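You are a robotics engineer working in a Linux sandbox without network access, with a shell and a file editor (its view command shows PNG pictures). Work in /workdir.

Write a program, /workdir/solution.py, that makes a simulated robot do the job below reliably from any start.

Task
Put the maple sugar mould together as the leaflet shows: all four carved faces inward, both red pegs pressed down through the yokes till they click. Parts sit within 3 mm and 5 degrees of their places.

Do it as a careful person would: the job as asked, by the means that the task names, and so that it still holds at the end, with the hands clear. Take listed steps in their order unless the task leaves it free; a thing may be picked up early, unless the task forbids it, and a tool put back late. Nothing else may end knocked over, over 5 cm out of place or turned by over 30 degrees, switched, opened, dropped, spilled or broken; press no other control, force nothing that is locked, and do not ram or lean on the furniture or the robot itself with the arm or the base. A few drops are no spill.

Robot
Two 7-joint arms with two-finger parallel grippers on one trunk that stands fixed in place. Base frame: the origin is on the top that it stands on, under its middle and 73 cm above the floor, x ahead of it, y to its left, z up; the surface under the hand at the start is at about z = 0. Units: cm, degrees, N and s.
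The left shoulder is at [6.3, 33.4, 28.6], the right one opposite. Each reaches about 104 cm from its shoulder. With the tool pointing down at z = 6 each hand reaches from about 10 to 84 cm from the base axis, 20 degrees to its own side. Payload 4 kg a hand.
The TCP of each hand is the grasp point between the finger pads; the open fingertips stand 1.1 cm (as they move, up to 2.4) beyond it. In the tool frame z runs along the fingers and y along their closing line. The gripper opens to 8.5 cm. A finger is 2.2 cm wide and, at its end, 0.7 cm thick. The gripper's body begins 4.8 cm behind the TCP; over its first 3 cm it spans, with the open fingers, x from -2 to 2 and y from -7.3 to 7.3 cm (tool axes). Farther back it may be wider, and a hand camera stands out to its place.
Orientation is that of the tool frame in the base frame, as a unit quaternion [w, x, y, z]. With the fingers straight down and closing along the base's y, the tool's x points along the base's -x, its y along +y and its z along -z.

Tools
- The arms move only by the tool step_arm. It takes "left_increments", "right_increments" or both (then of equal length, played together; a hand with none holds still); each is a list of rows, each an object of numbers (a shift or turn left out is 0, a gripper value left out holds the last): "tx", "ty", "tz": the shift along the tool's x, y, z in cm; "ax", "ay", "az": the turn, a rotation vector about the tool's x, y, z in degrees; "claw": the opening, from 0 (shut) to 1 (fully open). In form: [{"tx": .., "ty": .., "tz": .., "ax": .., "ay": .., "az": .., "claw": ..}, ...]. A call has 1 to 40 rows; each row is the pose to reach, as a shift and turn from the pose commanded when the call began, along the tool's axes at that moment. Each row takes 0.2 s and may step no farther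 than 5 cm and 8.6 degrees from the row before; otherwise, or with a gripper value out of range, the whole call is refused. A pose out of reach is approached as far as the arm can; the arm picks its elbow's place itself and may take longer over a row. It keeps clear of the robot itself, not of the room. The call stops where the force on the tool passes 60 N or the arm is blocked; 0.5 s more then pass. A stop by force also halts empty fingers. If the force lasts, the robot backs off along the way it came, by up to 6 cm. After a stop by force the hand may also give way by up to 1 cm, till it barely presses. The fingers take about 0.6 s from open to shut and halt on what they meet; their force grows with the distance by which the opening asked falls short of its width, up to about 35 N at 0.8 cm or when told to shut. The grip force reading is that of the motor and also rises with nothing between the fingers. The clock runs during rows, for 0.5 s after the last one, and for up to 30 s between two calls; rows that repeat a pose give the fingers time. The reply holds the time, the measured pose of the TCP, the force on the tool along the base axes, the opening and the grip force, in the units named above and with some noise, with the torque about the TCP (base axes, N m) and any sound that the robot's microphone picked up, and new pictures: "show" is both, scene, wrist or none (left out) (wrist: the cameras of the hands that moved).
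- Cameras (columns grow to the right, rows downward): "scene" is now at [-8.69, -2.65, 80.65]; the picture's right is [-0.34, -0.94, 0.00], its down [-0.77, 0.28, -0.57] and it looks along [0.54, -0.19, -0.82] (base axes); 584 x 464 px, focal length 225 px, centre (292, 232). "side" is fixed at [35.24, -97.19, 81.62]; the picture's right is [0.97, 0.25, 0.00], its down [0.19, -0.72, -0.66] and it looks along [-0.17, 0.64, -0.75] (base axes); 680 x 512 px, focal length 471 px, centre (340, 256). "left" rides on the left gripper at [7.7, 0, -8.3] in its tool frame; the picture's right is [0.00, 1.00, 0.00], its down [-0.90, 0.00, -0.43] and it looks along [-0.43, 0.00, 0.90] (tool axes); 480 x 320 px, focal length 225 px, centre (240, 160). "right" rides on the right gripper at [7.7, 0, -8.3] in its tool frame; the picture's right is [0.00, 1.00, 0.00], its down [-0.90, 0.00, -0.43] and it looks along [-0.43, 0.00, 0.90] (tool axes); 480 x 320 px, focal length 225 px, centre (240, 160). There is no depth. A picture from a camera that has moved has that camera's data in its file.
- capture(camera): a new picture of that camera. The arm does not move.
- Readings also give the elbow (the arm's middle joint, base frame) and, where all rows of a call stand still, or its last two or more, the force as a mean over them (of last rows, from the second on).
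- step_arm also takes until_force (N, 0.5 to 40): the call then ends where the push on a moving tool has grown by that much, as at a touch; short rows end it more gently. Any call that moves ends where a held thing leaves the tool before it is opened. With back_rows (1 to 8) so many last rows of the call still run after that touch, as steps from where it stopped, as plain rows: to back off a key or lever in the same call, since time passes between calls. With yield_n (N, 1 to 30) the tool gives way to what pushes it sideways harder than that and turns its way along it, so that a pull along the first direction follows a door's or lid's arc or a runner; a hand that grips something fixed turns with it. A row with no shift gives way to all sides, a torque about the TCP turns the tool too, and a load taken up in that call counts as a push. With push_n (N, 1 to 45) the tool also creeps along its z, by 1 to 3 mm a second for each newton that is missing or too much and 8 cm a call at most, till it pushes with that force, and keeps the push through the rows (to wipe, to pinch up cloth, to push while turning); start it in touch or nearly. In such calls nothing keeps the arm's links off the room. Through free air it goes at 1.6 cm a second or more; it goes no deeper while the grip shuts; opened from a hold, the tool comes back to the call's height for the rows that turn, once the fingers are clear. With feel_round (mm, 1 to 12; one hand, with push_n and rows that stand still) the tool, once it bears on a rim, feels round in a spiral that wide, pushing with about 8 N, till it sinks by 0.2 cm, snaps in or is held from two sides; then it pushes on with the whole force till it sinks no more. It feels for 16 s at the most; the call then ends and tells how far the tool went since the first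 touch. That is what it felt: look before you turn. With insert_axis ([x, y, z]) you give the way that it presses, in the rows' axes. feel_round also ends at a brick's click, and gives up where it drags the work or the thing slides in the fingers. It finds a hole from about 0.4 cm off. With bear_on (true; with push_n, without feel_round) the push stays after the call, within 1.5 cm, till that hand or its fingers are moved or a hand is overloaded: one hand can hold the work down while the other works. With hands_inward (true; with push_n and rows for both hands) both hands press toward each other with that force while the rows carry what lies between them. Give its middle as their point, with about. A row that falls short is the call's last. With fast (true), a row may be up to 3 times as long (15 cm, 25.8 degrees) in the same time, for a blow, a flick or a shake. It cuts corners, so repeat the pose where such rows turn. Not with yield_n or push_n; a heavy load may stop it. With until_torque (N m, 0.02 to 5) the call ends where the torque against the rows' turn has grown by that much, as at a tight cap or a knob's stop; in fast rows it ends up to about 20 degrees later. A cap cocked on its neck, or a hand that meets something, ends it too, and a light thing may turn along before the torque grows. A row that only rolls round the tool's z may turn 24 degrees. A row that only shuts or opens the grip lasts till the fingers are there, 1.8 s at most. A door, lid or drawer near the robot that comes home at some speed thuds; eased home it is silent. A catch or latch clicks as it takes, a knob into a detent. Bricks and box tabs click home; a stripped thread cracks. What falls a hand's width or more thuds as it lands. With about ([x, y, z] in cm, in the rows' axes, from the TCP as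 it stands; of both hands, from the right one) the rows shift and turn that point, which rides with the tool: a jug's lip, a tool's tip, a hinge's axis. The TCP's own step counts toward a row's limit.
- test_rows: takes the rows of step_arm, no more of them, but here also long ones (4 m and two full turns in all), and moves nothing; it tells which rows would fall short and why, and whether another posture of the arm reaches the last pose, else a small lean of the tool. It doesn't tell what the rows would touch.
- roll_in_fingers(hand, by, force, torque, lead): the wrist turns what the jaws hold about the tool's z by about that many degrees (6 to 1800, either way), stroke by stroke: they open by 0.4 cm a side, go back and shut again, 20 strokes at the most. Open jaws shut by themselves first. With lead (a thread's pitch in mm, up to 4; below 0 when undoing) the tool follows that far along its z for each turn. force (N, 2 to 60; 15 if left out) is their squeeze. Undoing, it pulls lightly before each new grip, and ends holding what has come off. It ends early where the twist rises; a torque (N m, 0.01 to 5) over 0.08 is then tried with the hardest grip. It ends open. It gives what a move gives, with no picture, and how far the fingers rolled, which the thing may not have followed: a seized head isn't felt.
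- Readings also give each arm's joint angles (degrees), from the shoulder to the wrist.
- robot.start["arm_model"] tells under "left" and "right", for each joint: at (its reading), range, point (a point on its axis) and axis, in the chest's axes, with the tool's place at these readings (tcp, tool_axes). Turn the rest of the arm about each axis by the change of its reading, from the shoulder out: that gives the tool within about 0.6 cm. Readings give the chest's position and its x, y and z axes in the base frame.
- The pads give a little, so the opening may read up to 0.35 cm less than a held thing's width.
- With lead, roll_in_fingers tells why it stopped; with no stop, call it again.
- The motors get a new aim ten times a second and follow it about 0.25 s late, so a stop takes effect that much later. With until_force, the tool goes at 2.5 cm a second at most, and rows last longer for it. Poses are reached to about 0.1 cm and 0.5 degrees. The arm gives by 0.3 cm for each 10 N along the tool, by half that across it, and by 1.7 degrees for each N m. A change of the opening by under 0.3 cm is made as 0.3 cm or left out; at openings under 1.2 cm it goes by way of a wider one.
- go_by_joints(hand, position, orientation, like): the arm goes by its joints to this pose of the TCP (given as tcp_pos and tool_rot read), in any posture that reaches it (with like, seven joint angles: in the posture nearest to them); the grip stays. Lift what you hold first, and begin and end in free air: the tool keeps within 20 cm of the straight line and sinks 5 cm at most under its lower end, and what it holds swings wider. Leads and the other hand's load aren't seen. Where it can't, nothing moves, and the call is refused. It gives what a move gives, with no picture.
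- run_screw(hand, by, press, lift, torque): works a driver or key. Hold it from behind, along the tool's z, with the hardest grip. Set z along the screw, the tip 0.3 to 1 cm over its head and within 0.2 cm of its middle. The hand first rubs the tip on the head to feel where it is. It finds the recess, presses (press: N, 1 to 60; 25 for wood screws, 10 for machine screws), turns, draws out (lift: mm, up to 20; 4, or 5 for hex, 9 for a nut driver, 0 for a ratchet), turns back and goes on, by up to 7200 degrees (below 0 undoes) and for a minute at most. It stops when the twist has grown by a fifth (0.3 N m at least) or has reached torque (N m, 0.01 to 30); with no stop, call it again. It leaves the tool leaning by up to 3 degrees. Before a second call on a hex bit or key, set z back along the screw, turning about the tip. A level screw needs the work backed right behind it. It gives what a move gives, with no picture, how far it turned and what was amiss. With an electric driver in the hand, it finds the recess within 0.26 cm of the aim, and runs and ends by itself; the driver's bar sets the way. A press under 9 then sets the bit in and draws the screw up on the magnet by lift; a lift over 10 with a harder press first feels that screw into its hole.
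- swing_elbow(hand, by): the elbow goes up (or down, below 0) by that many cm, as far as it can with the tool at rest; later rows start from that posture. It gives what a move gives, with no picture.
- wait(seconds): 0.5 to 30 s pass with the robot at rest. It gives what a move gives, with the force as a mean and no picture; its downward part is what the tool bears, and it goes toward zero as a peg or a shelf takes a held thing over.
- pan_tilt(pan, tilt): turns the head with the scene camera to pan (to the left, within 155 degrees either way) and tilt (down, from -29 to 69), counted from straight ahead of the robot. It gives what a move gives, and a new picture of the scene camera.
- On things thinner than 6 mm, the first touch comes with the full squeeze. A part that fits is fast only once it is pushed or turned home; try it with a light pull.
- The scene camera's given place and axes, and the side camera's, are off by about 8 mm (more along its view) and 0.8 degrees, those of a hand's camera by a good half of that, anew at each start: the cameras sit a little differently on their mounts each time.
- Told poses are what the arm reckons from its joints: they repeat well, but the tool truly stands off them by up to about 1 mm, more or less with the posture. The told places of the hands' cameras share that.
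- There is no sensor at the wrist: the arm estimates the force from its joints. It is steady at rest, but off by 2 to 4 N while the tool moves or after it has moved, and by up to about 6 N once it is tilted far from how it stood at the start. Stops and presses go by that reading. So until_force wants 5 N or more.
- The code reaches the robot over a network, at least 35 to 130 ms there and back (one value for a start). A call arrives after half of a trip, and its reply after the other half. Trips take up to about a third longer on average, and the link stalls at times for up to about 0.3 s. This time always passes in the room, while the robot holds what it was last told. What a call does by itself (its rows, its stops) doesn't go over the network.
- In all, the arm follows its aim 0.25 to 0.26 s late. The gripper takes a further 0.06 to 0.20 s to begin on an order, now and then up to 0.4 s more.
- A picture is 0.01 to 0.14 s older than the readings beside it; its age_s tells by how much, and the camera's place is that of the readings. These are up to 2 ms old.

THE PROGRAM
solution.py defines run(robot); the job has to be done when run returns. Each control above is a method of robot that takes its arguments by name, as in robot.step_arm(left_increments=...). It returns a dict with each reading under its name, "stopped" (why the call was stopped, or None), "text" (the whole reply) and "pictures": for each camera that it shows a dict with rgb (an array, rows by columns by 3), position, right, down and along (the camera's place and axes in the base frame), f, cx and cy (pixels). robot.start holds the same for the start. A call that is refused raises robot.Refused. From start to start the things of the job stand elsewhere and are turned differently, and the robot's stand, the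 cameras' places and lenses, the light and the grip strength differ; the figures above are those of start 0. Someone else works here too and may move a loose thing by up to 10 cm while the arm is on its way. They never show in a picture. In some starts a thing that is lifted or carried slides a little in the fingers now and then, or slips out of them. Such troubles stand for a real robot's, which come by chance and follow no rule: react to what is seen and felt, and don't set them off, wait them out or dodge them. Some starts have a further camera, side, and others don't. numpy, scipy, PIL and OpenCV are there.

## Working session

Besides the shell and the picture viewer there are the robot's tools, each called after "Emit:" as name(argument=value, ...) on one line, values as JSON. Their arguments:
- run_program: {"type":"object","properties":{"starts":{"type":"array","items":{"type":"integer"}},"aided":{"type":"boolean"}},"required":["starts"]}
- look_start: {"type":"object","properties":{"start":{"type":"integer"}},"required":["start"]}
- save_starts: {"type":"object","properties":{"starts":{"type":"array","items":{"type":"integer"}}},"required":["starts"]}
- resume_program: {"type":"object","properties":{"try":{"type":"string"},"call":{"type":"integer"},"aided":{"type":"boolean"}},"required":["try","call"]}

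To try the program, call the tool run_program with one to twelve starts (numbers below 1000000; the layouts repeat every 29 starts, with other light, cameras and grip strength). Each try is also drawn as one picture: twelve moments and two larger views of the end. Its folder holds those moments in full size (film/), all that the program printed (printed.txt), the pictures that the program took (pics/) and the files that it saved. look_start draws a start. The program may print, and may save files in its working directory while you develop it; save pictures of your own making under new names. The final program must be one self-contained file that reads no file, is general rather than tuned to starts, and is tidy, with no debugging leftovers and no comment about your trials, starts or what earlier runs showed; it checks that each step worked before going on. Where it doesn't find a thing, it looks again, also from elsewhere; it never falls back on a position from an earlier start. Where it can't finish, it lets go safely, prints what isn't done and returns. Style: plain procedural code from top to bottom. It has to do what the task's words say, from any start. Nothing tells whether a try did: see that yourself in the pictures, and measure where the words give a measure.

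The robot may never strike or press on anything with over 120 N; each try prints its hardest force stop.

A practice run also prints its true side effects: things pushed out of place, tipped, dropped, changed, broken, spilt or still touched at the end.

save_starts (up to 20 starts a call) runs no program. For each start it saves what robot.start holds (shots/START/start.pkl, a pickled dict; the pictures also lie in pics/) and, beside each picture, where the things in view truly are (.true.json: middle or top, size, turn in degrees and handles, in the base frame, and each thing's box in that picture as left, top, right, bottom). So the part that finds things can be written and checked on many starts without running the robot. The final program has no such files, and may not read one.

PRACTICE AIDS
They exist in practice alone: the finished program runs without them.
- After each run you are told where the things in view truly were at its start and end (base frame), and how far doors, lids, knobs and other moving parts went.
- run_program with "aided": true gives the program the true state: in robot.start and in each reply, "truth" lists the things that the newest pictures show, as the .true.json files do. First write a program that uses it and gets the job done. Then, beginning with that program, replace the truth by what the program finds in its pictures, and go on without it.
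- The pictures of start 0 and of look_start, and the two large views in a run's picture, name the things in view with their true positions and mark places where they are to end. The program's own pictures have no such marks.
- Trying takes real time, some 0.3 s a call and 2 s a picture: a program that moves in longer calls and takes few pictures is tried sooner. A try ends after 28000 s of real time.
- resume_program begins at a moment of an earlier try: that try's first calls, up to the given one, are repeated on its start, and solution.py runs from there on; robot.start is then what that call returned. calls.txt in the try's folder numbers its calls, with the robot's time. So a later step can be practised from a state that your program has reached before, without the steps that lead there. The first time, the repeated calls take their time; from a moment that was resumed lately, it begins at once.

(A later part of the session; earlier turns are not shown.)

```bash
cd /workdir; cat src/4_vision.py
```

```text
# ---------------------------------------------------------------- pictures

def camera_pose(picture):
    frame = pose(picture["position"])
    frame[:3, :3] = Rotation.from_matrix(np.c_[picture["right"], picture["down"], picture["along"]]).as_matrix()
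    return frame


def eye(view):
    """The pose of a view's camera, with the corrections that the fits have found."""
    return view["told"] @ view["jitter"] @ STATE["askew"][view["hand"]]


def view_tool(view):
    return view["told"] @ view["jitter"] @ inverse(STATE["mount"][view["hand"]])


def project(view, points):
    """The pixels and the depths of points."""
    local = apply(inverse(eye(view)), points)
    depth = local[..., 2]
    return local[..., :2] / np.maximum(depth, 0.5)[..., None] * view["f"] + view["centre"], depth


def read_at(image, pixels):
    height, length = image.shape[:2]
    return image[np.clip(np.rint(pixels[..., 1]), 0, height - 1).astype(int),
                 np.clip(np.rint(pixels[..., 0]), 0, length - 1).astype(int)]


def robot_cover(view):
    """For each pixel, the depth from which the robot or the picture's border hides things."""
    height, length = view["image"].shape[:2]
    balls = []
    for hand in HANDS:
        tools, places, _ = forward(hand, joints(hand))
        balls += [np.r_[centre, 6.0] for centre in arm_balls(places)[0, :-2 if hand == view["hand"] else None]]
        if hand != view["hand"]:
            own = hand_balls(width(hand))
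            balls += list(np.c_[apply(tools[0], own[:, :3]), own[:, 3] + 0.5])
    for frame, half, radius in fixed_robot():
        spread = grid(*(np.linspace(-reach, reach, int(reach / 1.5) + 1) for reach in half))
        balls += [np.r_[centre, radius + 0.5] for centre in apply(frame, spread)]
    balls = np.array(balls)
    centres = apply(inverse(eye(view)), balls[:, :3])
    rays = (grid(np.arange(1.5, height, 4), np.arange(1.5, length, 4))[:, ::-1] - view["centre"]) / view["f"]
    rays = unit(np.c_[rays, np.ones(len(rays))])
    far = rays @ centres.T
    hits = (far > 0) & ((centres ** 2).sum(axis=1) - far ** 2 < balls[:, 3] ** 2)
    cover = np.where(hits, far * rays[:, 2:], 999).min(axis=1).astype(np.float32).reshape(-1, length // 4)
    cover = cv2.resize(cover, (length, height), interpolation=cv2.INTER_NEAREST)
    half, tip = view["opening"] / 2, fingertip(view["opening"])
    knuckle = np.interp(view["opening"], (0, 3.4, 8.5), (4.8, 5.6, 6.1))
    pad = np.r_[grid((-1.1, 1.1), (half, half + 0.8), [tip]), grid((-1.1, 1.1), (half, half + 1.5), (tip - 0.6, tip - 4))]
    link = np.r_[grid((-1.4, 1.4), (half + 0.4, half + 2.6), [tip - 4]), grid((-2, 2), (0, knuckle + 2), [-6.5])]
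    for part in (pad, link):
        for mirror in (1, -1):
            pixels = project(view, apply(view_tool(view), part * [1, mirror, 1]))[0]
            cv2.fillConvexPoly(cover, cv2.convexHull(np.rint(pixels).astype(np.int32)), 0)
    cover[[0, -1]], cover[:, [0, -1]] = 0, 0
    return cv2.erode(cover, np.ones((9, 9)))


def doubled_slopes(image):
    """The edges' strength and direction at each pixel, as a complex number of twice the gradient's angle."""
    slope = cv2.Sobel(image, -1, 1, 0, scale=0.125) + 1j * cv2.Sobel(image, -1, 0, 1, scale=0.125)
    return (slope ** 2).sum(axis=2)


def edge_field(image):
    """The doubled slopes as two layers, scaled so that each distinct edge counts about alike."""
    doubled = doubled_slopes(image)
    doubled = doubled / (cv2.dilate(np.abs(doubled).astype(np.float32), np.ones((3, 3))) + 30)
    return np.dstack([doubled.real, doubled.imag]).astype(np.float32)


def colours_of(view):
    """How surely each pixel shows something more colourful than the grey table, and how surely something red."""
    smooth = cv2.GaussianBlur(view["image"], (0, 0), 0.8)
    hue = np.log(smooth + 8)
    hue -= hue.mean(axis=2, keepdims=True)
    pixels, depth = project(view, grid(np.arange(0, 45, 0.7), np.arange(-60, 45, 0.7), [0]))
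    table = read_at(hue, pixels[read_at(view["cover"], pixels) > depth])
    table = table[np.argsort(np.linalg.norm(table, axis=1))[:len(table) * 2 // 3]]
    grey = np.median(table, axis=0) if len(table) else 0
    tint = (np.linalg.norm(hue - grey, axis=2) - 0.04) / 0.07
    red = np.minimum(*(((smooth / np.exp(grey)) @ mix - 8) / 16 for mix in ([1, -3, 2], [1, -1, 0])))
    return np.clip(tint, 0, 1), np.clip(red, 0, 1)


def make_view(hand, picture):
    image = cv2.GaussianBlur(picture["rgb"].astype(np.float32), (0, 0), 0.5)
    view = {"hand": hand, "told": camera_pose(picture), "jitter": np.eye(4), "image": image, "f": picture["f"],
            "centre": np.array([picture["cx"], picture["cy"]]) - 0.5, "opening": width(hand)}
    view["cover"] = robot_cover(view)
    view["tint"], view["red"] = colours_of(view)
    return view


def look(hand):
    return make_view(hand, call("capture", camera=hand)["pictures"][hand])


def pose_in(view, thing):
    """Where a thing was when a picture was taken."""
    if not thing["hand"]:
        return thing["pose"]
    own = view if thing["hand"] == view["hand"] else view.get("partner")
    return (view_tool(own) if own else tool_pose(thing["hand"])) @ thing["held"]


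def is_in_sight(view, points, things):
    """Tells which points neither the robot nor any of these things hides."""
    pixels, depth = project(view, points)
    seen = (depth > 2) & (read_at(view["cover"], pixels) > depth)
    origin = eye(view)[:3, 3]
    for thing in things:
        if not seen.any():
            break
        form, back = SHAPES[thing["kind"]], inverse(pose_in(view, thing))
        local, start = apply(back, points), apply(back, origin)
        miss = np.linalg.norm(np.cross([0, 0, form["size"][2] / 2] - start, unit(local - start)), axis=1)
        near = seen & (miss < np.linalg.norm(form["size"]) / 2)
        seen[near] = ~is_hidden(local[near], start, form["solids"])
    return seen


def outline(view, kind, frame):
    """A shape's edge points, with the flanks of its round parts as this view has them."""
    form = SHAPES[kind]
    if not form["cones"]:
        return form["edges"]
    start, flanks = apply(inverse(frame), eye(view)[:3, 3]), []
    for low, high, low_radius, high_radius in form["cones"]:
        radius = low_radius + (high_radius - low_radius) * (start[2] - low) / (high - low)
        if radius < 0.95 * np.hypot(*start[:2]):
            for angle in np.arctan2(start[1], start[0]) + np.arccos(radius / np.hypot(*start[:2])) * np.array([1, -1]):
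                out = np.array([np.cos(angle), np.sin(angle), 0])
                flanks.append((out * low_radius + [0, 0, low], out * high_radius + [0, 0, high]))
    if not flanks:
        return form["edges"]
    points, ways, numbers = along_edges(flanks, form["size"][0] / 10)
    return [np.concatenate(pair) for pair in zip(form["edges"], (points, ways, -1 - numbers))]


def edge_normals(view, points, ways):
    """The pixels of edge points, and the edges' normals in the picture."""
    pixels = project(view, points)[0]
    across = unit(project(view, points + 0.01 * ways)[0] - pixels)[..., ::-1] * [-1, 1]
    return pixels, across


def clear_edges(view, thing):
    """A thing's edge points that the view shows with no other edge close beside them."""
    frame = pose_in(view, thing)
    points, ways, numbers = outline(view, thing["kind"], frame)
    others = [other for other in STATE["things"] if other is not thing and other["kind"] != "pitcher"]
    seen = is_in_sight(view, apply(frame, points), [thing] + others)
    points, ways, numbers = points[seen], ways[seen], numbers[seen]
    pixels, across = edge_normals(view, apply(frame, points), ways @ frame[:3, :3].T)
    first, second = cKDTree(pixels).query_pairs(5, output_type="ndarray").T
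    apart = np.abs(((pixels[first] - pixels[second]) * across[first]).sum(axis=1))
    crowded = (np.abs((across[first] * across[second]).sum(axis=1)) > 0.95) & (apart > 0.3) & (apart < 2.5)
    trust = np.ones(len(points))
    trust[np.r_[first[crowded], second[crowded]]] = 0.1
    return points, ways, trust


def measure_edges(view, pixels, across, reach):
    """How far the picture's edges lie from the expected ones, in pixels, and how distinct they are."""
    steps = np.arange(-reach - 1, reach + 1.01, 0.5)
    spots = pixels[:, None] + steps[:, None] * across[:, None]
    along = (across[:, ::-1] * [-1, 1])[:, None]
    profile = sum(cv2.remap(view["image"], (spots + shift * along).astype(np.float32), None, cv2.INTER_CUBIC)
                  for shift in (-1, 0, 1)) / 3
    slope = np.linalg.norm(profile[:, 2:] - profile[:, :-2], axis=2)
    peaks = (slope[:, 1:-1] >= slope[:, 2:]) & (slope[:, 1:-1] >= slope[:, :-2])
    merit = peaks * np.minimum(slope[:, 1:-1], 40) * np.exp(-(steps[2:-2] / reach) ** 2)
    best, rows = merit.argmax(axis=1), np.arange(len(pixels))
    before, peak, after = (slope[rows, best + k] for k in range(3))
    offset = steps[best + 2] + np.clip(0.25 * (before - after) / np.minimum(before - 2 * peak + after, -1e-6), -0.5, 0.5)
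    return offset, (merit.max(axis=1) > 0) * np.clip((peak - 5) / 20, 0, 1)


# ---------------------------------------------------------------- fitting shapes to pictures

# How far a thing may be off in shift and turn when a fit begins.
STANDING, NUDGED = (2, 2, 0.005, 0.02, 0.02, 15), (0.3, 0.3, 0.005, 0.02, 0.02, 2)
SETTLED = (0.06, 0.06, 0.005, 0.02, 0.02, 0.6)
SEATED, ANYHOW = (0.05, 0.05, 0.01, 0.1, 0.1, 0.25), (0.7, 0.7, 0.7, 7, 7, 7)
FIRM, WATCHED = (0.04, 0.04, 0.04, 0.1, 0.2, 0.2), (0.1, 0.04, 0.1, 0.1, 0.6, 0.2)
SLID = (1, 0.04, 1, 0.1, 10, 0.2)
JITTER = np.array([0.04, 0.04, 0.04, 0.05, 0.05, 0.05])
ASKEW = np.array([0.3, 0.3, 0.7, 0.4, 0.4, 0.4])


def fit(views, movers, reaches=(4, 3, 2, 1.5, 1.5), calibrate=False):
    """Moves things, and the cameras a little, till their edges lie on those of the pictures.

    movers holds pairs of a thing and how far it may be off in shift and turn: along the base's axes for a thing
    that stands, along the tool's for a held one. Each thing gets its "match", the share of its edges that were met,
    and the "count" of edge points in sight.
    """
    keys = ["held" if thing["hand"] else "pose" for thing, _ in movers]
    starts = [thing[key] for (thing, _), key in zip(movers, keys)]
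    pivots = [np.eye(4) if key == "held" else pose(start[:3, 3]) for start, key in zip(starts, keys)]
    spread = np.concatenate([np.tile(ASKEW * (1 if calibrate else 1e-4), 2), np.tile(JITTER, len(views))]
                            + [sigma for _, sigma in movers])
    values = np.concatenate([twist(STATE["askew"][hand]) for hand in HANDS] + [twist(view["jitter"]) for view in views]
                            + [np.zeros(6 * len(movers))])
    expected = np.r_[values[:12] * (not calibrate), np.zeros(len(values) - 12)]
    first_mover = 2 + len(views)
    for index, reach in enumerate(reaches):
        if index % 3 == 0:
            edges = [[clear_edges(view, thing) for thing, _ in movers] for view in views]
        matrix, pull = np.diag(spread ** -2.0), (expected - values) / spread ** 2
        tally = np.zeros((len(movers), 2))
        for (v, view), (m, (thing, _)) in itertools.product(enumerate(views), enumerate(movers)):
            points, ways, trust = edges[v][m]
            if len(points) < 8:
                continue
            frame, camera = pose_in(view, thing), eye(view)
            points = apply(frame, points)
            pixels, across = edge_normals(view, points, ways @ frame[:3, :3].T)
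            offset, strength = measure_edges(view, pixels, across, reach)
            weight = trust * strength / (1 + (4 * offset / reach) ** 2)
            tally[m] += (trust * np.minimum(2 * strength, 1))[np.abs(offset) < 0.8].sum(), trust.sum()
            local = apply(inverse(camera), points)
            slope = np.c_[across, -(across * local[:, :2]).sum(axis=1) / local[:, 2]] * view["f"] / local[:, 2:]
            by_camera = -np.c_[slope, np.radians(np.cross(local, slope))]
            pivot = inverse(camera) @ frame @ inverse(thing[keys[m]]) @ pivots[m]
            slope = slope @ pivot[:3, :3]
            by_thing = np.c_[slope, np.radians(np.cross(apply(inverse(pivot), local), slope))]
            jacobian = np.c_[by_camera, by_camera * (thing["hand"] != view["hand"]), by_thing]
            slots = (6 * np.array([HANDS.index(view["hand"]), 2 + v, first_mover + m])[:, None] + np.arange(6)).ravel()
            matrix[np.ix_(slots, slots)] += jacobian.T @ (jacobian * weight[:, None])
            pull[slots] += jacobian.T @ (weight * offset)
        values = values + np.linalg.solve(matrix, pull)
        changes = [pose(row[:3], row[3:]) for row in values.reshape(-1, 6)]
        if calibrate:
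            STATE["askew"] = dict(zip(HANDS, changes))
        for view, change in zip(views, changes[2:]):
            view["jitter"] = change
        for m, (thing, _) in enumerate(movers):
            thing[keys[m]] = pivots[m] @ changes[first_mover + m] @ inverse(pivots[m]) @ starts[m]
            thing["match"], thing["count"] = tally[m, 0] / (tally[m, 1] + 5), tally[m, 1]


# ---------------------------------------------------------------- finding things

CELL = 0.25
TABLE, BACK_ROW = (-10, 64, -80, 68), (26, 72, -72, 80)


def plane_evidence(views, height, area):
    """Edges and colour on a level plane, as the mean of the views that show each spot of an area."""
    x, y = np.meshgrid(np.arange(*area[:2], CELL), np.arange(*area[2:], CELL))
    spots = np.dstack([x, y, np.full(x.shape, height)]).astype(np.float32)
    total, count = np.zeros(spots.shape, np.float32), np.full(x.shape + (1,), 0.3 + len(views) / 20, np.float32)
    for view in views:
        pixels, depth = project(view, spots)
        seen = (read_at(view["cover"], pixels) > np.maximum(depth, 0))[..., None]
        smooth = cv2.GaussianBlur(view["image"], (0, 0), 0.4 * CELL * view["f"] / max(eye(view)[2, 3] - height, 8))
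        flat = cv2.remap(smooth, pixels.astype(np.float32), None, cv2.INTER_LINEAR)
        total += seen * np.dstack([edge_field(flat), read_at(view["tint"], pixels)])
        count += seen
    return total / count


def likely_poses(views, kind, area, blur=0.2, tipped=None):
    """Poses of an upright or tipped shape on the table at which its level edges meet those of the views, best first."""
    form, rest = SHAPES[kind], resting(kind, tipped) if tipped else np.eye(4)
    points, ways, _ = form["edges"]
    hidden = sum(is_hidden(points, above, form["solids"]) for above in apply(inverse(rest), 15 * around(6) + [0, 0, 45]))
    points, ways = apply(rest, points), ways @ rest[:3, :3].T
    level = (np.abs(ways[:, 2]) < 0.1) & (hidden <= (3 if kind == "leaflet" else 1))
    points, ways = points[level], ways[level]
    reach = np.hypot(points[:, 0], points[:, 1]).max()
    yaws = np.arange(0, 360, np.degrees((0.2 + blur) / min(reach, 12)))
    if not tipped:
        yaws = [0] if form["cones"] else yaws[np.abs(yaws - 270) < (25 if kind == "leaflet" else 90)]
    heights = np.round(points[:, 2] * 2.5)
    layers = [heights == height for height in np.unique(heights) if (heights == height).mean() > 0.1]
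    planes = [cv2.GaussianBlur(plane_evidence(views, points[layer, 2].mean(), area), (0, 0), blur / CELL)
              for layer in layers]
    length, breadth = planes[0].shape[:2]
    size = [fft.next_fast_len(side + int(reach / CELL)) for side in (length, breadth)]
    spectra = [fft.fft2(plane[..., 0] + 1j * plane[..., 1], size) for plane in planes]
    best, best_yaw = -1.0, 0.0
    for yaw in yaws:
        turn, product = pose(turn=(0, 0, yaw)), 0
        for layer, spectrum in zip(layers, spectra):
            cells, template = np.rint(apply(turn, points[layer]) / CELL).astype(int), np.zeros(size, np.complex64)
            np.add.at(template, (cells[:, 1], cells[:, 0]), -(apply(turn, ways[layer]) @ [1, 1j, 0]) ** 2)
            product = product + spectrum * fft.fft2(template).conj()
        score = fft.ifft2(product).real[:length, :breadth] / len(points)
        best, best_yaw = np.maximum(best, score), np.where(score > best, yaw, best_yaw)
    if kind not in ("pitcher", "leaflet"):
        best += planes[-1][..., 2] * 0.03 / (0.1 + blur)
    rows, columns = np.nonzero(best >= cv2.dilate(best, np.ones((5, 5))))
    order = np.argsort(-best[rows, columns])[:200]
    return [pose((area[0] + CELL * column, area[2] + CELL * row, 0), (0, 0, best_yaw[row, column])) @ rest
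            for row, column in zip(rows[order], columns[order])]


def new_thing(kind, frame):
    """A thing stands at its pose, or is held by a hand; once it sits in the mould, it has a place."""
    return {"kind": kind, "pose": frame, "hand": None, "held": None, "match": 0.0, "count": 0, "place": None,
            "faced": kind not in CARVED, "clicked": False, "watched": False, "misses": 0}


def is_taken(kind, frame, things):
    """Tells whether a shape at this pose would stand in one of these things."""
    skin = apply(frame, SHAPES[kind]["skin"])
    return any(is_inside(apply(inverse(thing["pose"]), skin), SHAPES[thing["kind"]]["solids"], -0.15).mean() > 0.1
               for thing in things if not thing["hand"])


def best_of(things, wanted):
    """The best fits that leave room for each other."""
    found = []
    for thing in sorted(things, key=lambda thing: -thing["match"] * thing["count"] / (thing["count"] + 60)):
        if not is_taken(thing["kind"], thing["pose"], found):
            found.append(thing)
    return found[:wanted]


# Half turns about a part's middle that leave its outline nearly the same.
LOOKALIKES = {"side": [(0, 0, 180), (180, 0, 0), (0, 180, 0)], "end": [(180, 0, 0)], "yoke": [(180, 0, 0)]}


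def fitted(views, kind, frame, loose, reaches=(4, 3, 2, 1.5, 1.5)):
    """A new thing, fitted from a guess of its pose and from the poses that look like it."""
    middle = pose((0, 0, SHAPES[kind]["size"][2] / 2))
    turns = [(0, 0, 0)] + LOOKALIKES.get(kind, [])
    things = [new_thing(kind, frame @ middle @ pose(turn=turn) @ inverse(middle)) for turn in turns]
    for thing in things:
        fit([dict(view) for view in views], [(thing, loose)], reaches)
    return max(things, key=lambda thing: thing["match"])


def search(views, kind, area=TABLE, wanted=1, loose=STANDING, tipped=None):
    """Fits for further things of a kind that rest on an area of the table, the best first; the poor ones too."""
    tried = []
    for frame in likely_poses(views, kind, area, tipped=tipped):
        good = [thing for thing in tried if thing["match"] > 0.65]
        if len(good) >= wanted or len(tried) >= wanted + 4:
            break
        if not is_taken(kind, frame, STATE["things"] + good):
            tried.append(fitted(views, kind, frame, loose))
    return best_of(tried, wanted)


def area_round(frame, reach):
    return frame[0, 3] - reach, frame[0, 3] + reach, frame[1, 3] - reach, frame[1, 3] + reach


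def nearest_twin(frame, wanted):
    """Of a pose and the same turned end for end, the one that lies more like the wanted one."""
    return frame @ pose(turn=(0, 0, 180 * (frame[:3, 0] @ wanted[:3, 0] < 0)))


def calibrate(views):
    """Finds the base in each picture by itself, and from that how the cameras sit on their mounts."""
    for frame in likely_poses(views, "base", TABLE, 0.6)[:3]:
        base, useful = new_thing("base", frame), []
        for view in views:
            if len(clear_edges(view, base)[0]) > 200:
                own, = search([view], "base", area_round(frame, 15), loose=(2, 2, 1, 0.5, 0.5, 15))
                change = frame @ inverse(nearest_twin(own["pose"], frame))
                if own["match"] > 0.6 and gap(frame, nearest_twin(own["pose"], frame))[0] < 3.5:
                    useful.append(dict(view, jitter=inverse(view["told"]) @ change @ view["told"]))
        if len(useful) >= 2:
            fit(useful, [(base, STANDING)], (3, 3, 3, 2, 2, 1.5), calibrate=True)
            if base["match"] > 0.6:
                return base
            STATE["askew"] = {hand: np.eye(4) for hand in HANDS}
    return None


FLIPS = Rotation.create_group("O").as_matrix()


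def crisp_edges(image):
    """Like edge_field, but without the soft borders of shadows."""
    doubled = doubled_slopes(image)
    size = np.sqrt(np.abs(doubled)).astype(np.float32)
    ridge = np.maximum(size - 1.2 * cv2.GaussianBlur(size, (0, 0), 2.5), 0)
    doubled = doubled / (size ** 2 + 1e-6) * ridge / (cv2.dilate(ridge, np.ones((3, 3))) + 2)
    return np.dstack([doubled.real, doubled.imag])


def strange_marks(view):
    """The edges in a view that the known things don't explain, and how surely each pixel shows the bare table."""
    hidden, drawn = np.zeros((2, *view["cover"].shape), np.uint8)
    for thing in STATE["things"]:
        frame = pose_in(view, thing)
        for part, half, radius in SHAPES[thing["kind"]]["bulk"]:
            pixels, depth = project(view, apply(frame @ part, grid(*[(-1, 1)] * 3) * (half + [radius, radius, 0])))
            if depth.max() > 10:
                cv2.fillConvexPoly(hidden, cv2.convexHull(np.rint(pixels[depth > 2]).astype(np.int32)), 1)
        for pixel in np.rint(project(view, apply(frame, clear_edges(view, thing)[0]))[0]).astype(int):
            cv2.circle(drawn, pixel, 2, 1, -1)
    marks = np.dstack([crisp_edges(view["image"]) * (drawn == 0)[..., None], np.where(hidden, 0, 1 - view["tint"]) - 0.1])
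    return (marks * (view["cover"] > 998)[..., None]).astype(np.float32)


def pose_merits(views, maps, kind, turns, middles, supports):
    """How well a shape meets the strange marks of the views and rests on something, for many turns and places."""
    form = SHAPES[kind]
    points, ways, _ = (column[::len(column) // 40].astype(np.float32) for column in form["edges"])
    turns, middles = turns.transpose(0, 2, 1).astype(np.float32), middles[:, None].astype(np.float32)
    edges, ways = (points - np.float32([0, 0, form["size"][2] / 2])) @ turns + middles, ways @ turns
    inner = 0.85 * edges + 0.15 * middles
    merit = 0
    for view, marks in zip(views, maps):
        camera = eye(view).astype(np.float32)
        local, core = ((spots - camera[:3, 3]) @ camera[:3, :3] for spots in (edges, inner))
        flat, core = (spots[..., :2] / np.maximum(spots[..., 2:], 1) for spots in (local, core))
        along = ways @ camera[:3, :3]
        along = (along[..., :2] - flat * along[..., 2:]).view(np.complex64)[..., 0]
        seen, bare = (cv2.remap(marks, (spots * view["f"] + view["centre"]).astype(np.float32), None, cv2.INTER_LINEAR)
                      for spots in (flat, core))
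        along = along ** 2 / (np.abs(along) ** 2 + 0.02)
        merit = merit - (0.3 * bare[..., 2] + seen[..., 0] * along.real + seen[..., 1] * along.imag).mean(axis=1)
    room = distance_to(supports, edges)
    return merit / len(views) - np.maximum(-room - 0.7, 0).mean(axis=1) - 0.03 * np.maximum(room.min(axis=1) - 0.4, 0)


def search_tumbled(views, kind, point):
    """Fits for a part that lies anyhow near a point: many random poses climb, and the poorer ones drop out."""
    views = sorted((view for view in views if is_in_sight(view, point[None], [])[0]),
                   key=lambda view: np.linalg.norm(eye(view)[:3, 3] - point))[:12]
    marks, size = [strange_marks(view) for view in views], SHAPES[kind]["size"]
    supports = [each for each in thing_obstacles() if distance_to([each], point) < 25] + surroundings()[:1]
    spots = point * [1, 1, 0] + grid(np.arange(-17, 17, 0.7), np.arange(-17, 17, 0.7), np.arange(0.7, 13, 0.7))
    bare = sum(read_at(each[..., 2], project(view, spots)[0]) for view, each in zip(views, marks)) / max(len(views), 1)
    room = distance_to(supports, spots)
    weights = np.maximum(0.02 - bare, 0) * (room > 0.3) * np.exp(-room / 3)
    if len(views) < 3 or not weights.any():
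        return []
    random = STATE["random"]
    middles, turns = random.choice(spots, 12000, p=weights / weights.sum()), Rotation.random(12000, random).as_matrix()
    for blur, count in ((0.8, 4000), (0.6, 1500), (0.4, 600), (0.25, 250), (0.15, 100)):
        sigmas = [blur * view["f"] / np.linalg.norm(eye(view)[:3, 3] - point) for view in views]
        maps = [cv2.GaussianBlur(each, (0, 0), sigma) * np.float32([sigma, sigma, 1])
                for each, sigma in zip(marks, sigmas)]
        merits = pose_merits(views, maps, kind, turns, middles, supports)
        kept = np.argsort(-merits)[:count]
        turns, middles, merits = turns[kept], middles[kept], merits[kept]
        for _ in range(30):
            steps = random.normal(size=(count, 6)) * (random.random((count, 6)) < 0.5) * blur
            steps[:, :3] *= np.where(random.random((count, 1)) < 0.2, 1.5 / blur, 1)
            new_turns = turns @ Rotation.from_rotvec(steps[:, 3:] * 1.6 / size.max()).as_matrix()
            new_middles = middles + (turns @ steps[:, :3, None])[..., 0]
            flipped = random.random(count) < 0.2
            new_turns[flipped] = new_turns[flipped] @ random.choice(FLIPS, flipped.sum())
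            tried = pose_merits(views, maps, kind, new_turns, new_middles, supports)
            better = tried > merits
            turns[better], middles[better], merits[better] = new_turns[better], new_middles[better], tried[better]
    frames = []
    for index in np.argsort(-merits):
        frame = pose(middles[index], Rotation.from_matrix(turns[index]).as_rotvec(degrees=True))
        frame = frame @ pose((0, 0, -size[2] / 2))
        if all(farthest(kind, nearest_twin(frame, other), other) > 0.8 for other in frames):
            frames.append(frame)
    return [fitted(views, kind, frame, ANYHOW, (6, 5, 4, 3, 2, 1.5)) for frame in frames[:8]]


def red_heads(views):
    """Points at which many views show something small and red, the surest first."""
    spots = np.moveaxis(np.mgrid[TABLE[0]:TABLE[1]:0.6, TABLE[2]:TABLE[3]:0.6, 1:14:0.6], 0, 3).astype(np.float32)
    total, count = 0, 1.5
    for view in views:
        pixels, depth = project(view, spots)
        seen = read_at(view["cover"], pixels) > np.maximum(depth, 0)
        total, count = total + seen * read_at(view["red"], pixels), count + seen
    share = ndimage.gaussian_filter(total / count, 0.8)
    score = share - 3 * ndimage.uniform_filter(share, (11, 11, 1))
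    heads = []
    for cell in np.argwhere((score > 0.08) & (score == ndimage.maximum_filter(score, 5))):
        near = tuple(slice(max(0, index - 2), index + 3) for index in cell)
        middle = np.average(spots[near].reshape(-1, 3), axis=0, weights=share[near].ravel() ** 4)
        heads.append((score[tuple(cell)], middle))
    return [middle for _, middle in sorted(heads, key=lambda head: -head[0])]


def peg_pose(head, way):
    """The pose of a peg whose shaft points that way from the middle of its head; its y is level."""
    yaw, lean = np.degrees([np.arctan2(-way[1], -way[0]), np.arccos(np.clip(-way[2], -1, 1))])
    return pose(head, (0, 0, yaw)) @ pose(turn=(0, lean, 0)) @ pose((0, 0, -HEAD))


def fallen_peg(views, head):
    """The peg that has this head, going by where a thin stripe leads away from it."""
    ways = np.concatenate([around(72) * np.cos(rise) + [0, 0, np.sin(rise)] for rise in np.radians(range(-85, 90, 5))])
    ways = ways[head[2] + HEAD * ways[:, 2] > -0.3]
    points, ways = head + ways[:, None] * np.arange(2, 8.1, 1.0)[:, None], ways[:, None]
    score = 0
    for view in views:
        beside = 0.7 * unit(np.cross(ways, points - eye(view)[:3, 3]))
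        middle, left, right = (read_at(view["image"], project(view, points + k * beside)[0]) for k in (0, 1, -1))
        stripe = np.sqrt(np.clip(((middle - left) * (middle - right)).sum(axis=2), 0, 1600))
        pixels, depth = project(view, points)
        score = score + (stripe * read_at(view["tint"], pixels) * (read_at(view["cover"], pixels) > depth)).sum(axis=1)
    peg, = best_of([fitted(views, "peg", peg_pose(head, way), ANYHOW) for way in ways[np.argsort(-score)[:4], 0]], 1)
    peg["pose"] = peg_pose(apply(peg["pose"], (0, 0, HEAD)), -peg["pose"][:3, 2])
    return peg


CARVED = {"side": ([(-2.55, 3.4), (0, 3.4), (2.55, 3.4)], [(-3.8, 3.6), (-1.28, 3.6), (1.28, 3.6), (3.8, 3.6)]),
          "end": ([(-1, 4.1), (0, 3), (1, 4.1)], [(-2.5, 4.1), (-2, 2.2), (2, 2.2), (2.5, 4.1)])}


def carving_votes(views, thing):
    """Votes for the thing's -y face and its +y face: above 0 where dark carving shows, below where plain wood does."""
    dark, plain = CARVED[thing["kind"]]
    votes = []
    for sign in (-1, 1):
        face = np.insert(dark + plain, 1, sign * SHAPES[thing["kind"]]["size"][1] / 2, axis=1)
        total, weights = 0.0, 0.02
        for view in views:
            points = apply(pose_in(view, thing), face)
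            facing = sign * pose_in(view, thing)[:3, 1] @ unit(eye(view)[:3, 3] - points[1])
            if facing > 0.15 and is_in_sight(view, points, STATE["things"]).all():
                red = np.log(read_at(view["image"], project(view, points)[0])[:, 0] + 5)
                total += facing ** 2 * (red[3:].mean() - red[:3].mean() - 0.22)
                weights += facing ** 2
        votes.append(total / weights)
    return votes
```

```bash
cd /workdir; cat src/5_look.py
```

```text
# ---------------------------------------------------------------- looking round

SURVEY = [(36, 10, 0, 15), (16, 10, 20, 0), (26, 20, 90, 0), (30, 10, 180, -5), (34, 48, 180, -5), (22, 8, -90, -5),
          (26, 50, -90, -12), (34, 42, -15, 12)]
HIGH = 35
# A fit tells something about a thing only if so many of its edge points were in sight.
SEEN = 60
LOOSE = {"side": 2, "block": 1, "end": 2, "yoke": 2}
BYSTANDERS = {"tumbler": 3, "pitcher": 1, "leaflet": 1}


def of_kind(*kinds):
    return [thing for thing in STATE["things"] if thing["kind"] in kinds]


def loose_ones(*kinds):
    return [thing for thing in of_kind(*kinds) if thing["place"] is None and not thing["hand"]]


def placed_parts():
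    return [thing for thing in STATE["things"] if thing["place"] is not None]


def held_parts():
    return [thing for thing in STATE["things"] if thing["hand"]]


def middle_of(thing):
    return apply(thing["pose"], (0, 0, SHAPES[thing["kind"]]["size"][2] / 2))


def is_fallen(part):
    return part["pose"][2, 2] < 0.98 or part["pose"][2, 3] > 0.9


def is_on_mould(part):
    skin = apply(inverse(base_pose()) @ part["pose"], SHAPES[part["kind"]]["skin"])
    return (np.abs(skin[:, :2]) < SHAPES["base"]["size"][:2] / 2 + 0.3).all(axis=1).any()


def forget(things):
    STATE["things"] = [thing for thing in STATE["things"] if not any(thing is other for other in things)]


def base_pose():
    return of_kind("base")[0]["pose"]


def free_places(kind):
    return [place for place in PLACES[kind] if not any(part["place"] is place for part in placed_parts())]


def high_pose(hand, x, y, yaw, tilt):
    """A pose high above the table, given for the left hand and mirrored for the right one."""
    mirror = 1 if hand == "left" else -1
    return pointing_down((x, mirror * y, HIGH), mirror * yaw, tilt)


def park(hand):
    return np.abs(joints(hand) - STATE["park"][hand]).max() < 3 or travel(hand, STATE["park"][hand])


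def is_holding(hand):
    return any(part["hand"] == hand for part in held_parts())


def make_room(hand):
    """Parks the other hand unless it holds a part; this one goes first if it is in the way."""
    other = other_hand(hand)
    return is_holding(other) or park(other) or park(hand) and park(other)


def open_wide(hand):
    if width(hand) < FULL_OPENING - 1:
        set_opening(hand, FULL_OPENING)


def get_ready(robot):
    STATE.update(robot=robot, reading=robot.start, things=[], askew={hand: np.eye(4) for hand in HANDS},
                 mount={}, park={}, doubted=[], shunned=[], spots=[], random=np.random.default_rng(0))
    read_arm_models(robot.start)
    for hand in HANDS:
        STATE["mount"][hand] = inverse(tool_pose(hand)) @ camera_pose(robot.start["pictures"][hand])
        postures = postures_for(hand, high_pose(hand, 30, 50, -15, 0))
        STATE["park"][hand] = postures[strain(hand, postures).argmin()]
        move(hand, raised(tool_pose(hand), max(0, HIGH - tool_pose(hand)[2, 3])))
    STATE["bounds"] = {hand: robot_obstacles(hand, STATE["park"][other_hand(hand)]) + surroundings()[1:] for hand in HANDS}


def survey():
    """Pictures of the whole table; a hand that holds a part stays where it is."""
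    views = []
    for hand in HANDS:
        if is_holding(hand):
            views.append(look(hand))
            continue
        make_room(hand)
        mounts = []
        for place in SURVEY:
            if go_to(hand, high_pose(hand, *place)):
                open_wide(hand)
                views.append(look(hand))
                mounts.append(twist(inverse(tool_pose(hand)) @ views[-1]["told"]))
        if mounts and not STATE["things"]:
            STATE["mount"][hand] = pose(*np.mean(mounts, axis=0).reshape(2, 3))
    return views


def viewpoints(hand, point, yaw, distance, slant, turns=(0, -30, 30)):
    """Costs and postures for a picture of a point from that far off, looking about toward yaw."""
    options = []
    for turn, lean in itertools.product(turns, (0, -15, 15)):
        tool = pointing_down((0, 0, 0), yaw + turn, slant + lean - 25)
        camera = tool @ STATE["mount"][hand]
        tool[:3, 3] = point - distance * camera[:3, 2] - camera[:3, 3]
        postures = ranked_postures(hand, tool, 3.0)[:1]
        options += [(strain(hand, postures)[0] + abs(lean) + turn ** 2 / 100
                     + 0.1 * np.abs(posture - joints(hand)).sum(), posture) for posture in postures]
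    return options


def take_viewpoint(hand, options):
    """Goes to the cheapest viewpoint that there is a way to, with the fingers out of the picture's middle."""
    open_wide(hand)
    return any(travel(hand, posture) for _, posture in sorted(options, key=lambda option: option[0])[:10])


def look_at(hand, point, yaw, distance, slant):
    """A list with one picture of a point; empty if there is no way."""
    if not is_holding(hand) and make_room(hand) and take_viewpoint(hand, viewpoints(hand, point, yaw, distance, slant)):
        return [look(hand)]
    return []


def watch(thing, drop):
    """Brings the free hand to where its camera sees the face of a held part all the way down."""
    worker, hand = thing["hand"], other_hand(thing["hand"])
    tool = tool_pose(worker)
    obstacles = robot_obstacles(hand, follow(worker, joints(worker), raised(tool, -drop), 8)[0][0])
    point = apply(tool @ thing["held"], (0, 0, SHAPES[thing["kind"]]["size"][2] / 2)) - [0, 0, 0.6 * drop]
    options = []
    for turn, distance in itertools.product((0, 180), (29, 36, 44)):
        for cost, posture in viewpoints(hand, point, heading(tool[:3, 1]) + turn, distance, 60, range(-60, 61, 20)):
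            camera = (forward(hand, posture)[0][0] @ STATE["mount"][hand])[:3, 3]
            sight = np.linspace(camera, point + 13 * unit(camera - point), 12)
            if clearance(hand, [posture], carried_balls(hand), obstacles)[0] > 2 \
                    and distance_to(obstacles[:-1] + thing_obstacles(), sight).min() > 0:
                options.append((cost + 2 * distance + 60 * (camera[0] < 8), posture))
    note("watch", len(options), min([option[0] for option in options] + [999]))
    return take_viewpoint(hand, options)


def look_round(point, distance=31, hands=HANDS):
    """Close pictures of a point from all round, each time from other sides."""
    start = STATE["random"].uniform(0, 360)
    return [view for k, hand in enumerate(hands) for yaw in (0, 120, 240)
            for view in look_at(hand, point, start + yaw + 60 * k, distance, 30)]


def hands_near(point):
    """Both hands, the nearer one first."""
    return HANDS if point[1] > 0 else HANDS[::-1]


def find_carving(thing, views=()):
    """Turns a part's pose end for end if need be, so that its carved face looks along its -y."""
    views, face = list(views), thing["pose"][:3, 1]
    point = middle_of(thing)
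    votes = carving_votes(views, thing)
    if abs(face[2]) > 0.6:
        votes = votes if abs(votes[1] - votes[0]) > 0.05 else [face[2], -face[2]]
    else:
        for distance, sign in itertools.product((36, 46), (1, -1)):
            if max(votes) > 0.25 and min(votes) <= 0:
                break
            yaw, hands = heading(sign * face), hands_near(point)
            close = look_at(hands[0], point, yaw, distance, 40) or look_at(hands[1], point, yaw, distance, 40)
            fit(close, [(thing, NUDGED)])
            views += close
            votes = carving_votes(views, thing)
        thing["faced"] = abs(votes[1] - votes[0]) > 0.1
    note("carving", thing["kind"], np.array(votes), len(views))
    if votes[1] > votes[0]:
        thing["pose"] = thing["pose"] @ pose(turn=(0, 0, 180))


def fit_mould(views, more=()):
    """Fits the base, the parts that sit in it and any further movers to pictures."""
    base, = of_kind("base")
    for last, reaches in enumerate(((5, 4, 3, 2, 1.5), (3, 2, 1.5))):
        for part in placed_parts():
            proud = PROUD * (part["kind"] == "peg" and not part["clicked"])
            part["pose"] = raised(base["pose"] @ part["place"], proud)
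        fit(views, [(base, NUDGED)] + last * ([(part, SEATED) for part in placed_parts()] + list(more)), reaches)


def follow_base(views):
    """Fits the mould from several starts along its length, since its long edges meet the pictures at any of them."""
    base, = of_kind("base")
    start, fits = base["pose"], []
    nearest = sorted(views, key=lambda view: np.linalg.norm(eye(view)[:3, 3] - start[:3, 3]))[:6]
    for along in 0.6 * np.arange(-4, 5):
        base["pose"] = start @ pose((along, 0, 0))
        fit_mould([dict(view) for view in nearest])
        matches, counts = np.array([(part["match"], part["count"]) for part in [base] + placed_parts()]).T
        fits.append((matches @ counts / (counts.sum() + SEEN) + 0.05 * (along == 0), base["pose"]))
    merit, base["pose"] = max(fits, key=lambda entry: entry[0])
    if gap(start, base["pose"])[0] > 0.35: note("BASE MOVED", twist(inverse(start) @ base["pose"]), merit, fits[4][0])
    fit_mould(views)
    return merit


def is_seated(kind, frame, place):
    """Tells whether a part at this pose sits at a place of the mould, rather than on its rim or beside it."""
    seat = base_pose() @ place
    if kind == "peg":
        x, y, z = apply(inverse(seat) @ frame, (0, 0, HEAD))
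        return np.hypot(x, y) < 0.5 and z < HEAD + 1.3
    return farthest(kind, nearest_twin(frame, seat), seat) < 0.55


def refind_mould(views):
    """Follows the base if it was moved, and drops the parts that no longer sit in it; tells whether it was seen well."""
    base, = of_kind("base")
    fits = [(follow_base(views), base["pose"])]
    if base["match"] < 0.6:
        known = STATE["things"]
        STATE["things"] = held_parts()
        found = search(views, "base", area_round(base["pose"], 25), wanted=2)
        STATE["things"] = known
        for other in found:
            base["pose"] = nearest_twin(other["pose"], fits[0][1])
            fits.append((follow_base(views), base["pose"]))
        base["pose"] = max(fits, key=lambda entry: entry[0])[1]
        fit_mould(views)
    newest = [kind for kind in PLACES if len(free_places(kind)) < 2][-1:]
    for part in placed_parts():
        if part["kind"] in newest + ["end"] and part["kind"] != "peg" and part["count"] > SEEN:
            seated, match = part["pose"], part["match"]
            fits = []
            for height, tilt in ((0, 0), (0.8, 0), (0.4, 4), (0.4, -4)):
                part["pose"] = seated @ pose((0, 0, height), (0, tilt, 0))
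                fit([dict(view) for view in views], [(part, ANYHOW)])
                fits.append((part["match"], part["pose"]))
            best, part["pose"] = max(fits, key=lambda entry: entry[0])
            note("seated?", part["kind"], twist(inverse(base["pose"] @ part["place"]) @ part["pose"]), match, best, part["count"])
            if match < 0.35 or best > match + 0.12 and not is_seated(part["kind"], part["pose"], part["place"]):
                part["place"] = None
            else:
                part["pose"] = seated
                if part["kind"] in CARVED and carving_votes(views, part)[1] > 0.25:
                    note("FACES OUT", carving_votes(views, part))
                    part.update(pose=seated @ pose(turn=(0, 0, 180)), place=None)
    return base["match"] > 0.55


def refind_loose(views, kind):
    """Finds the loose things of a kind afresh: where they were, upright, fallen over, or fallen into the mould."""
    guesses = [thing for thing in loose_ones(kind) if thing["count"] > SEEN]
    forget(guesses)
    wanted = LOOSE[kind] - len(of_kind(kind))

    def sure_ones():
        return [thing for thing in best_of(guesses, wanted) if thing["match"] > 0.75]

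    if len(sure_ones()) < wanted:
        guesses += search(views, kind, wanted=wanted)
    if len(sure_ones()) < wanted and STATE["spots"] and kind in PLACES:
        guesses += [fitted(views, kind, base_pose() @ place, ANYHOW) for place in free_places(kind)]
        for tipped in ((90, 0, 0), (0, 90, 0), (180, 0, 0)):
            guesses += search(views, kind, wanted=wanted, loose=ANYHOW, tipped=tipped)
        for point in STATE["spots"][-2:][::-1] + [base_pose()[:3, 3]]:
            known = sure_ones()
            if len(known) < wanted:
                STATE["things"] += known
                guesses += search_tumbled(views, kind, point)
                forget(known)
    note("found", kind, [(round(t["match"], 2), int(t["count"]), twist(t["pose"]).round(1).tolist()) for t in best_of(guesses, wanted + 1)])
    STATE["things"] += [thing for thing in best_of(guesses, wanted) if thing["match"] > 0.5]


def refind_pegs(views):
    """Finds the pegs by their red heads: in the mould, in their block, or fallen."""
    clicked = [peg["place"] for peg in of_kind("peg") if peg["clicked"]]
    forget([peg for peg in of_kind("peg") if not peg["hand"]
            and sum(is_in_sight(view, apply(peg["pose"], [(0, 0, HEAD)]), [])[0] for view in views) > 3])
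    holes = [base_pose() @ place for place in PLACES["peg"]]
    holes += [block["pose"] @ pose((x, 0, 0.6)) for block in of_kind("block") for x in (-2.5, 2.5)]
    bystanders = thing_obstacles(of_kind("base", "pitcher", *LOOSE))
    for head in red_heads(views):
        known = [apply(peg["pose"], (0, 0, HEAD)) for peg in of_kind("peg") if not peg["hand"]]
        if len(of_kind("peg")) < 2 and distance_to(bystanders, head) > 0.5 \
                and all(np.linalg.norm(head - other) > 1.5 for other in known):
            hole = min(holes, key=lambda hole: np.linalg.norm(hole[:2, 3] - head[:2]))
            if np.linalg.norm(hole[:2, 3] - head[:2]) < 0.7 and head[2] > 8:
                rise = head[2] - hole[2, 3] - HEAD
                peg = new_thing("peg", raised(hole, rise if rise > 0.7 else 0))
            else:
                peg = fallen_peg(views, head)
                if peg["match"] < 0.55:
                    continue
            note("found peg", head, twist(peg["pose"]), peg["match"])
            STATE["things"].append(peg)
    for peg in of_kind("peg"):
        peg["clicked"] = any(is_seated("peg", peg["pose"], place) for place in clicked) and not peg["hand"]


def known_breadth():
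    """From where to where along y there surely is table: as far as the arms' columns and the things stand on it."""
    ys = [STATE["arm"][hand]["shoulder"][1] + side * COLUMN for hand in HANDS for side in (-1, 1)]
    for thing in STATE["things"]:
        if thing["match"] > 0.6:
            ys += list(apply(thing["pose"], SHAPES[thing["kind"]]["skin"])[:, 1])
    return min(ys), max(ys)


def take_stock(views):
    """Brings all that is known into line with these pictures."""
    first = not STATE["spots"]
    refind_mould(views)
    for thing in loose_ones(*LOOSE, *BYSTANDERS):
        forget([thing])
        again = fitted(views, thing["kind"], thing["pose"], STANDING)
        if again["count"] <= SEEN or again["match"] > (0.15 if thing["kind"] == "pitcher" else 0.4):
            STATE["things"].append(again if again["count"] > SEEN else thing)
    for kind, count in BYSTANDERS.items():
        if len(of_kind(kind)) < count:
            STATE["things"] += search(views, kind, BACK_ROW, wanted=count - len(of_kind(kind)))
    for kind in LOOSE:
        refind_loose(views, kind)
        fit(views, [(thing, NUDGED) for thing in loose_ones("base", *LOOSE)], calibrate=first)
    refind_pegs(views)
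    if first:
        STATE["breadth"] = known_breadth()
    for kind in PLACES:
        for part, place in itertools.product(loose_ones(kind), free_places(kind)):
            if is_seated(kind, part["pose"], place):
                part["pose"] = nearest_twin(part["pose"], base_pose() @ place)
                if kind not in CARVED or carving_votes(views, part)[1] < 0.2:
                    part.update(place=place, faced=True)


def is_all_found():
    """Tells whether all parts are known, and the fallen ones surely."""
    doubtful = [part for part in loose_ones("side", "end", "yoke") if is_fallen(part) and part["match"] < 0.7]
    return not doubtful and all(len(of_kind(kind)) == 2 for kind in PLACES)


def find_everything():
    """Looks over the table, then closely at the base and at what has fallen; tells whether there is a base."""
    views = survey()
    if not of_kind("base"):
        base = calibrate(views)
        if base is None:
            return False
        STATE["things"].append(base)
    take_stock(views)
    for distance in (31, 27, 38):
        views += look_round(base_pose()[:3, 3], distance)
        doubtful = [middle_of(part) * [1, 1, 0] for part in loose_ones(*PLACES) if is_fallen(part)]
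        for spot in doubtful + STATE["spots"][-1:] * (not is_all_found()):
            if np.linalg.norm(spot - base_pose()[:3, 3]) > 12:
                views += look_round(spot, distance, hands_near(spot)[:1])
        take_stock(views)
        if is_all_found():
            break
    for thing in loose_ones(*CARVED):
        find_carving(thing, views)
    return True


def is_as_known(things, least):
    """Tells whether the last fit met these things, as far as it saw them. No pose is doubted twice."""
    for thing in things:
        if thing["count"] > SEEN and thing["match"] < least \
                and all(gap(thing["pose"], frame)[0] > 0.5 for frame in STATE["doubted"]):
            note("DOUBT", thing["kind"], thing["match"], thing["count"])
            STATE["doubted"].append(thing["pose"])
            return False
    return True
```

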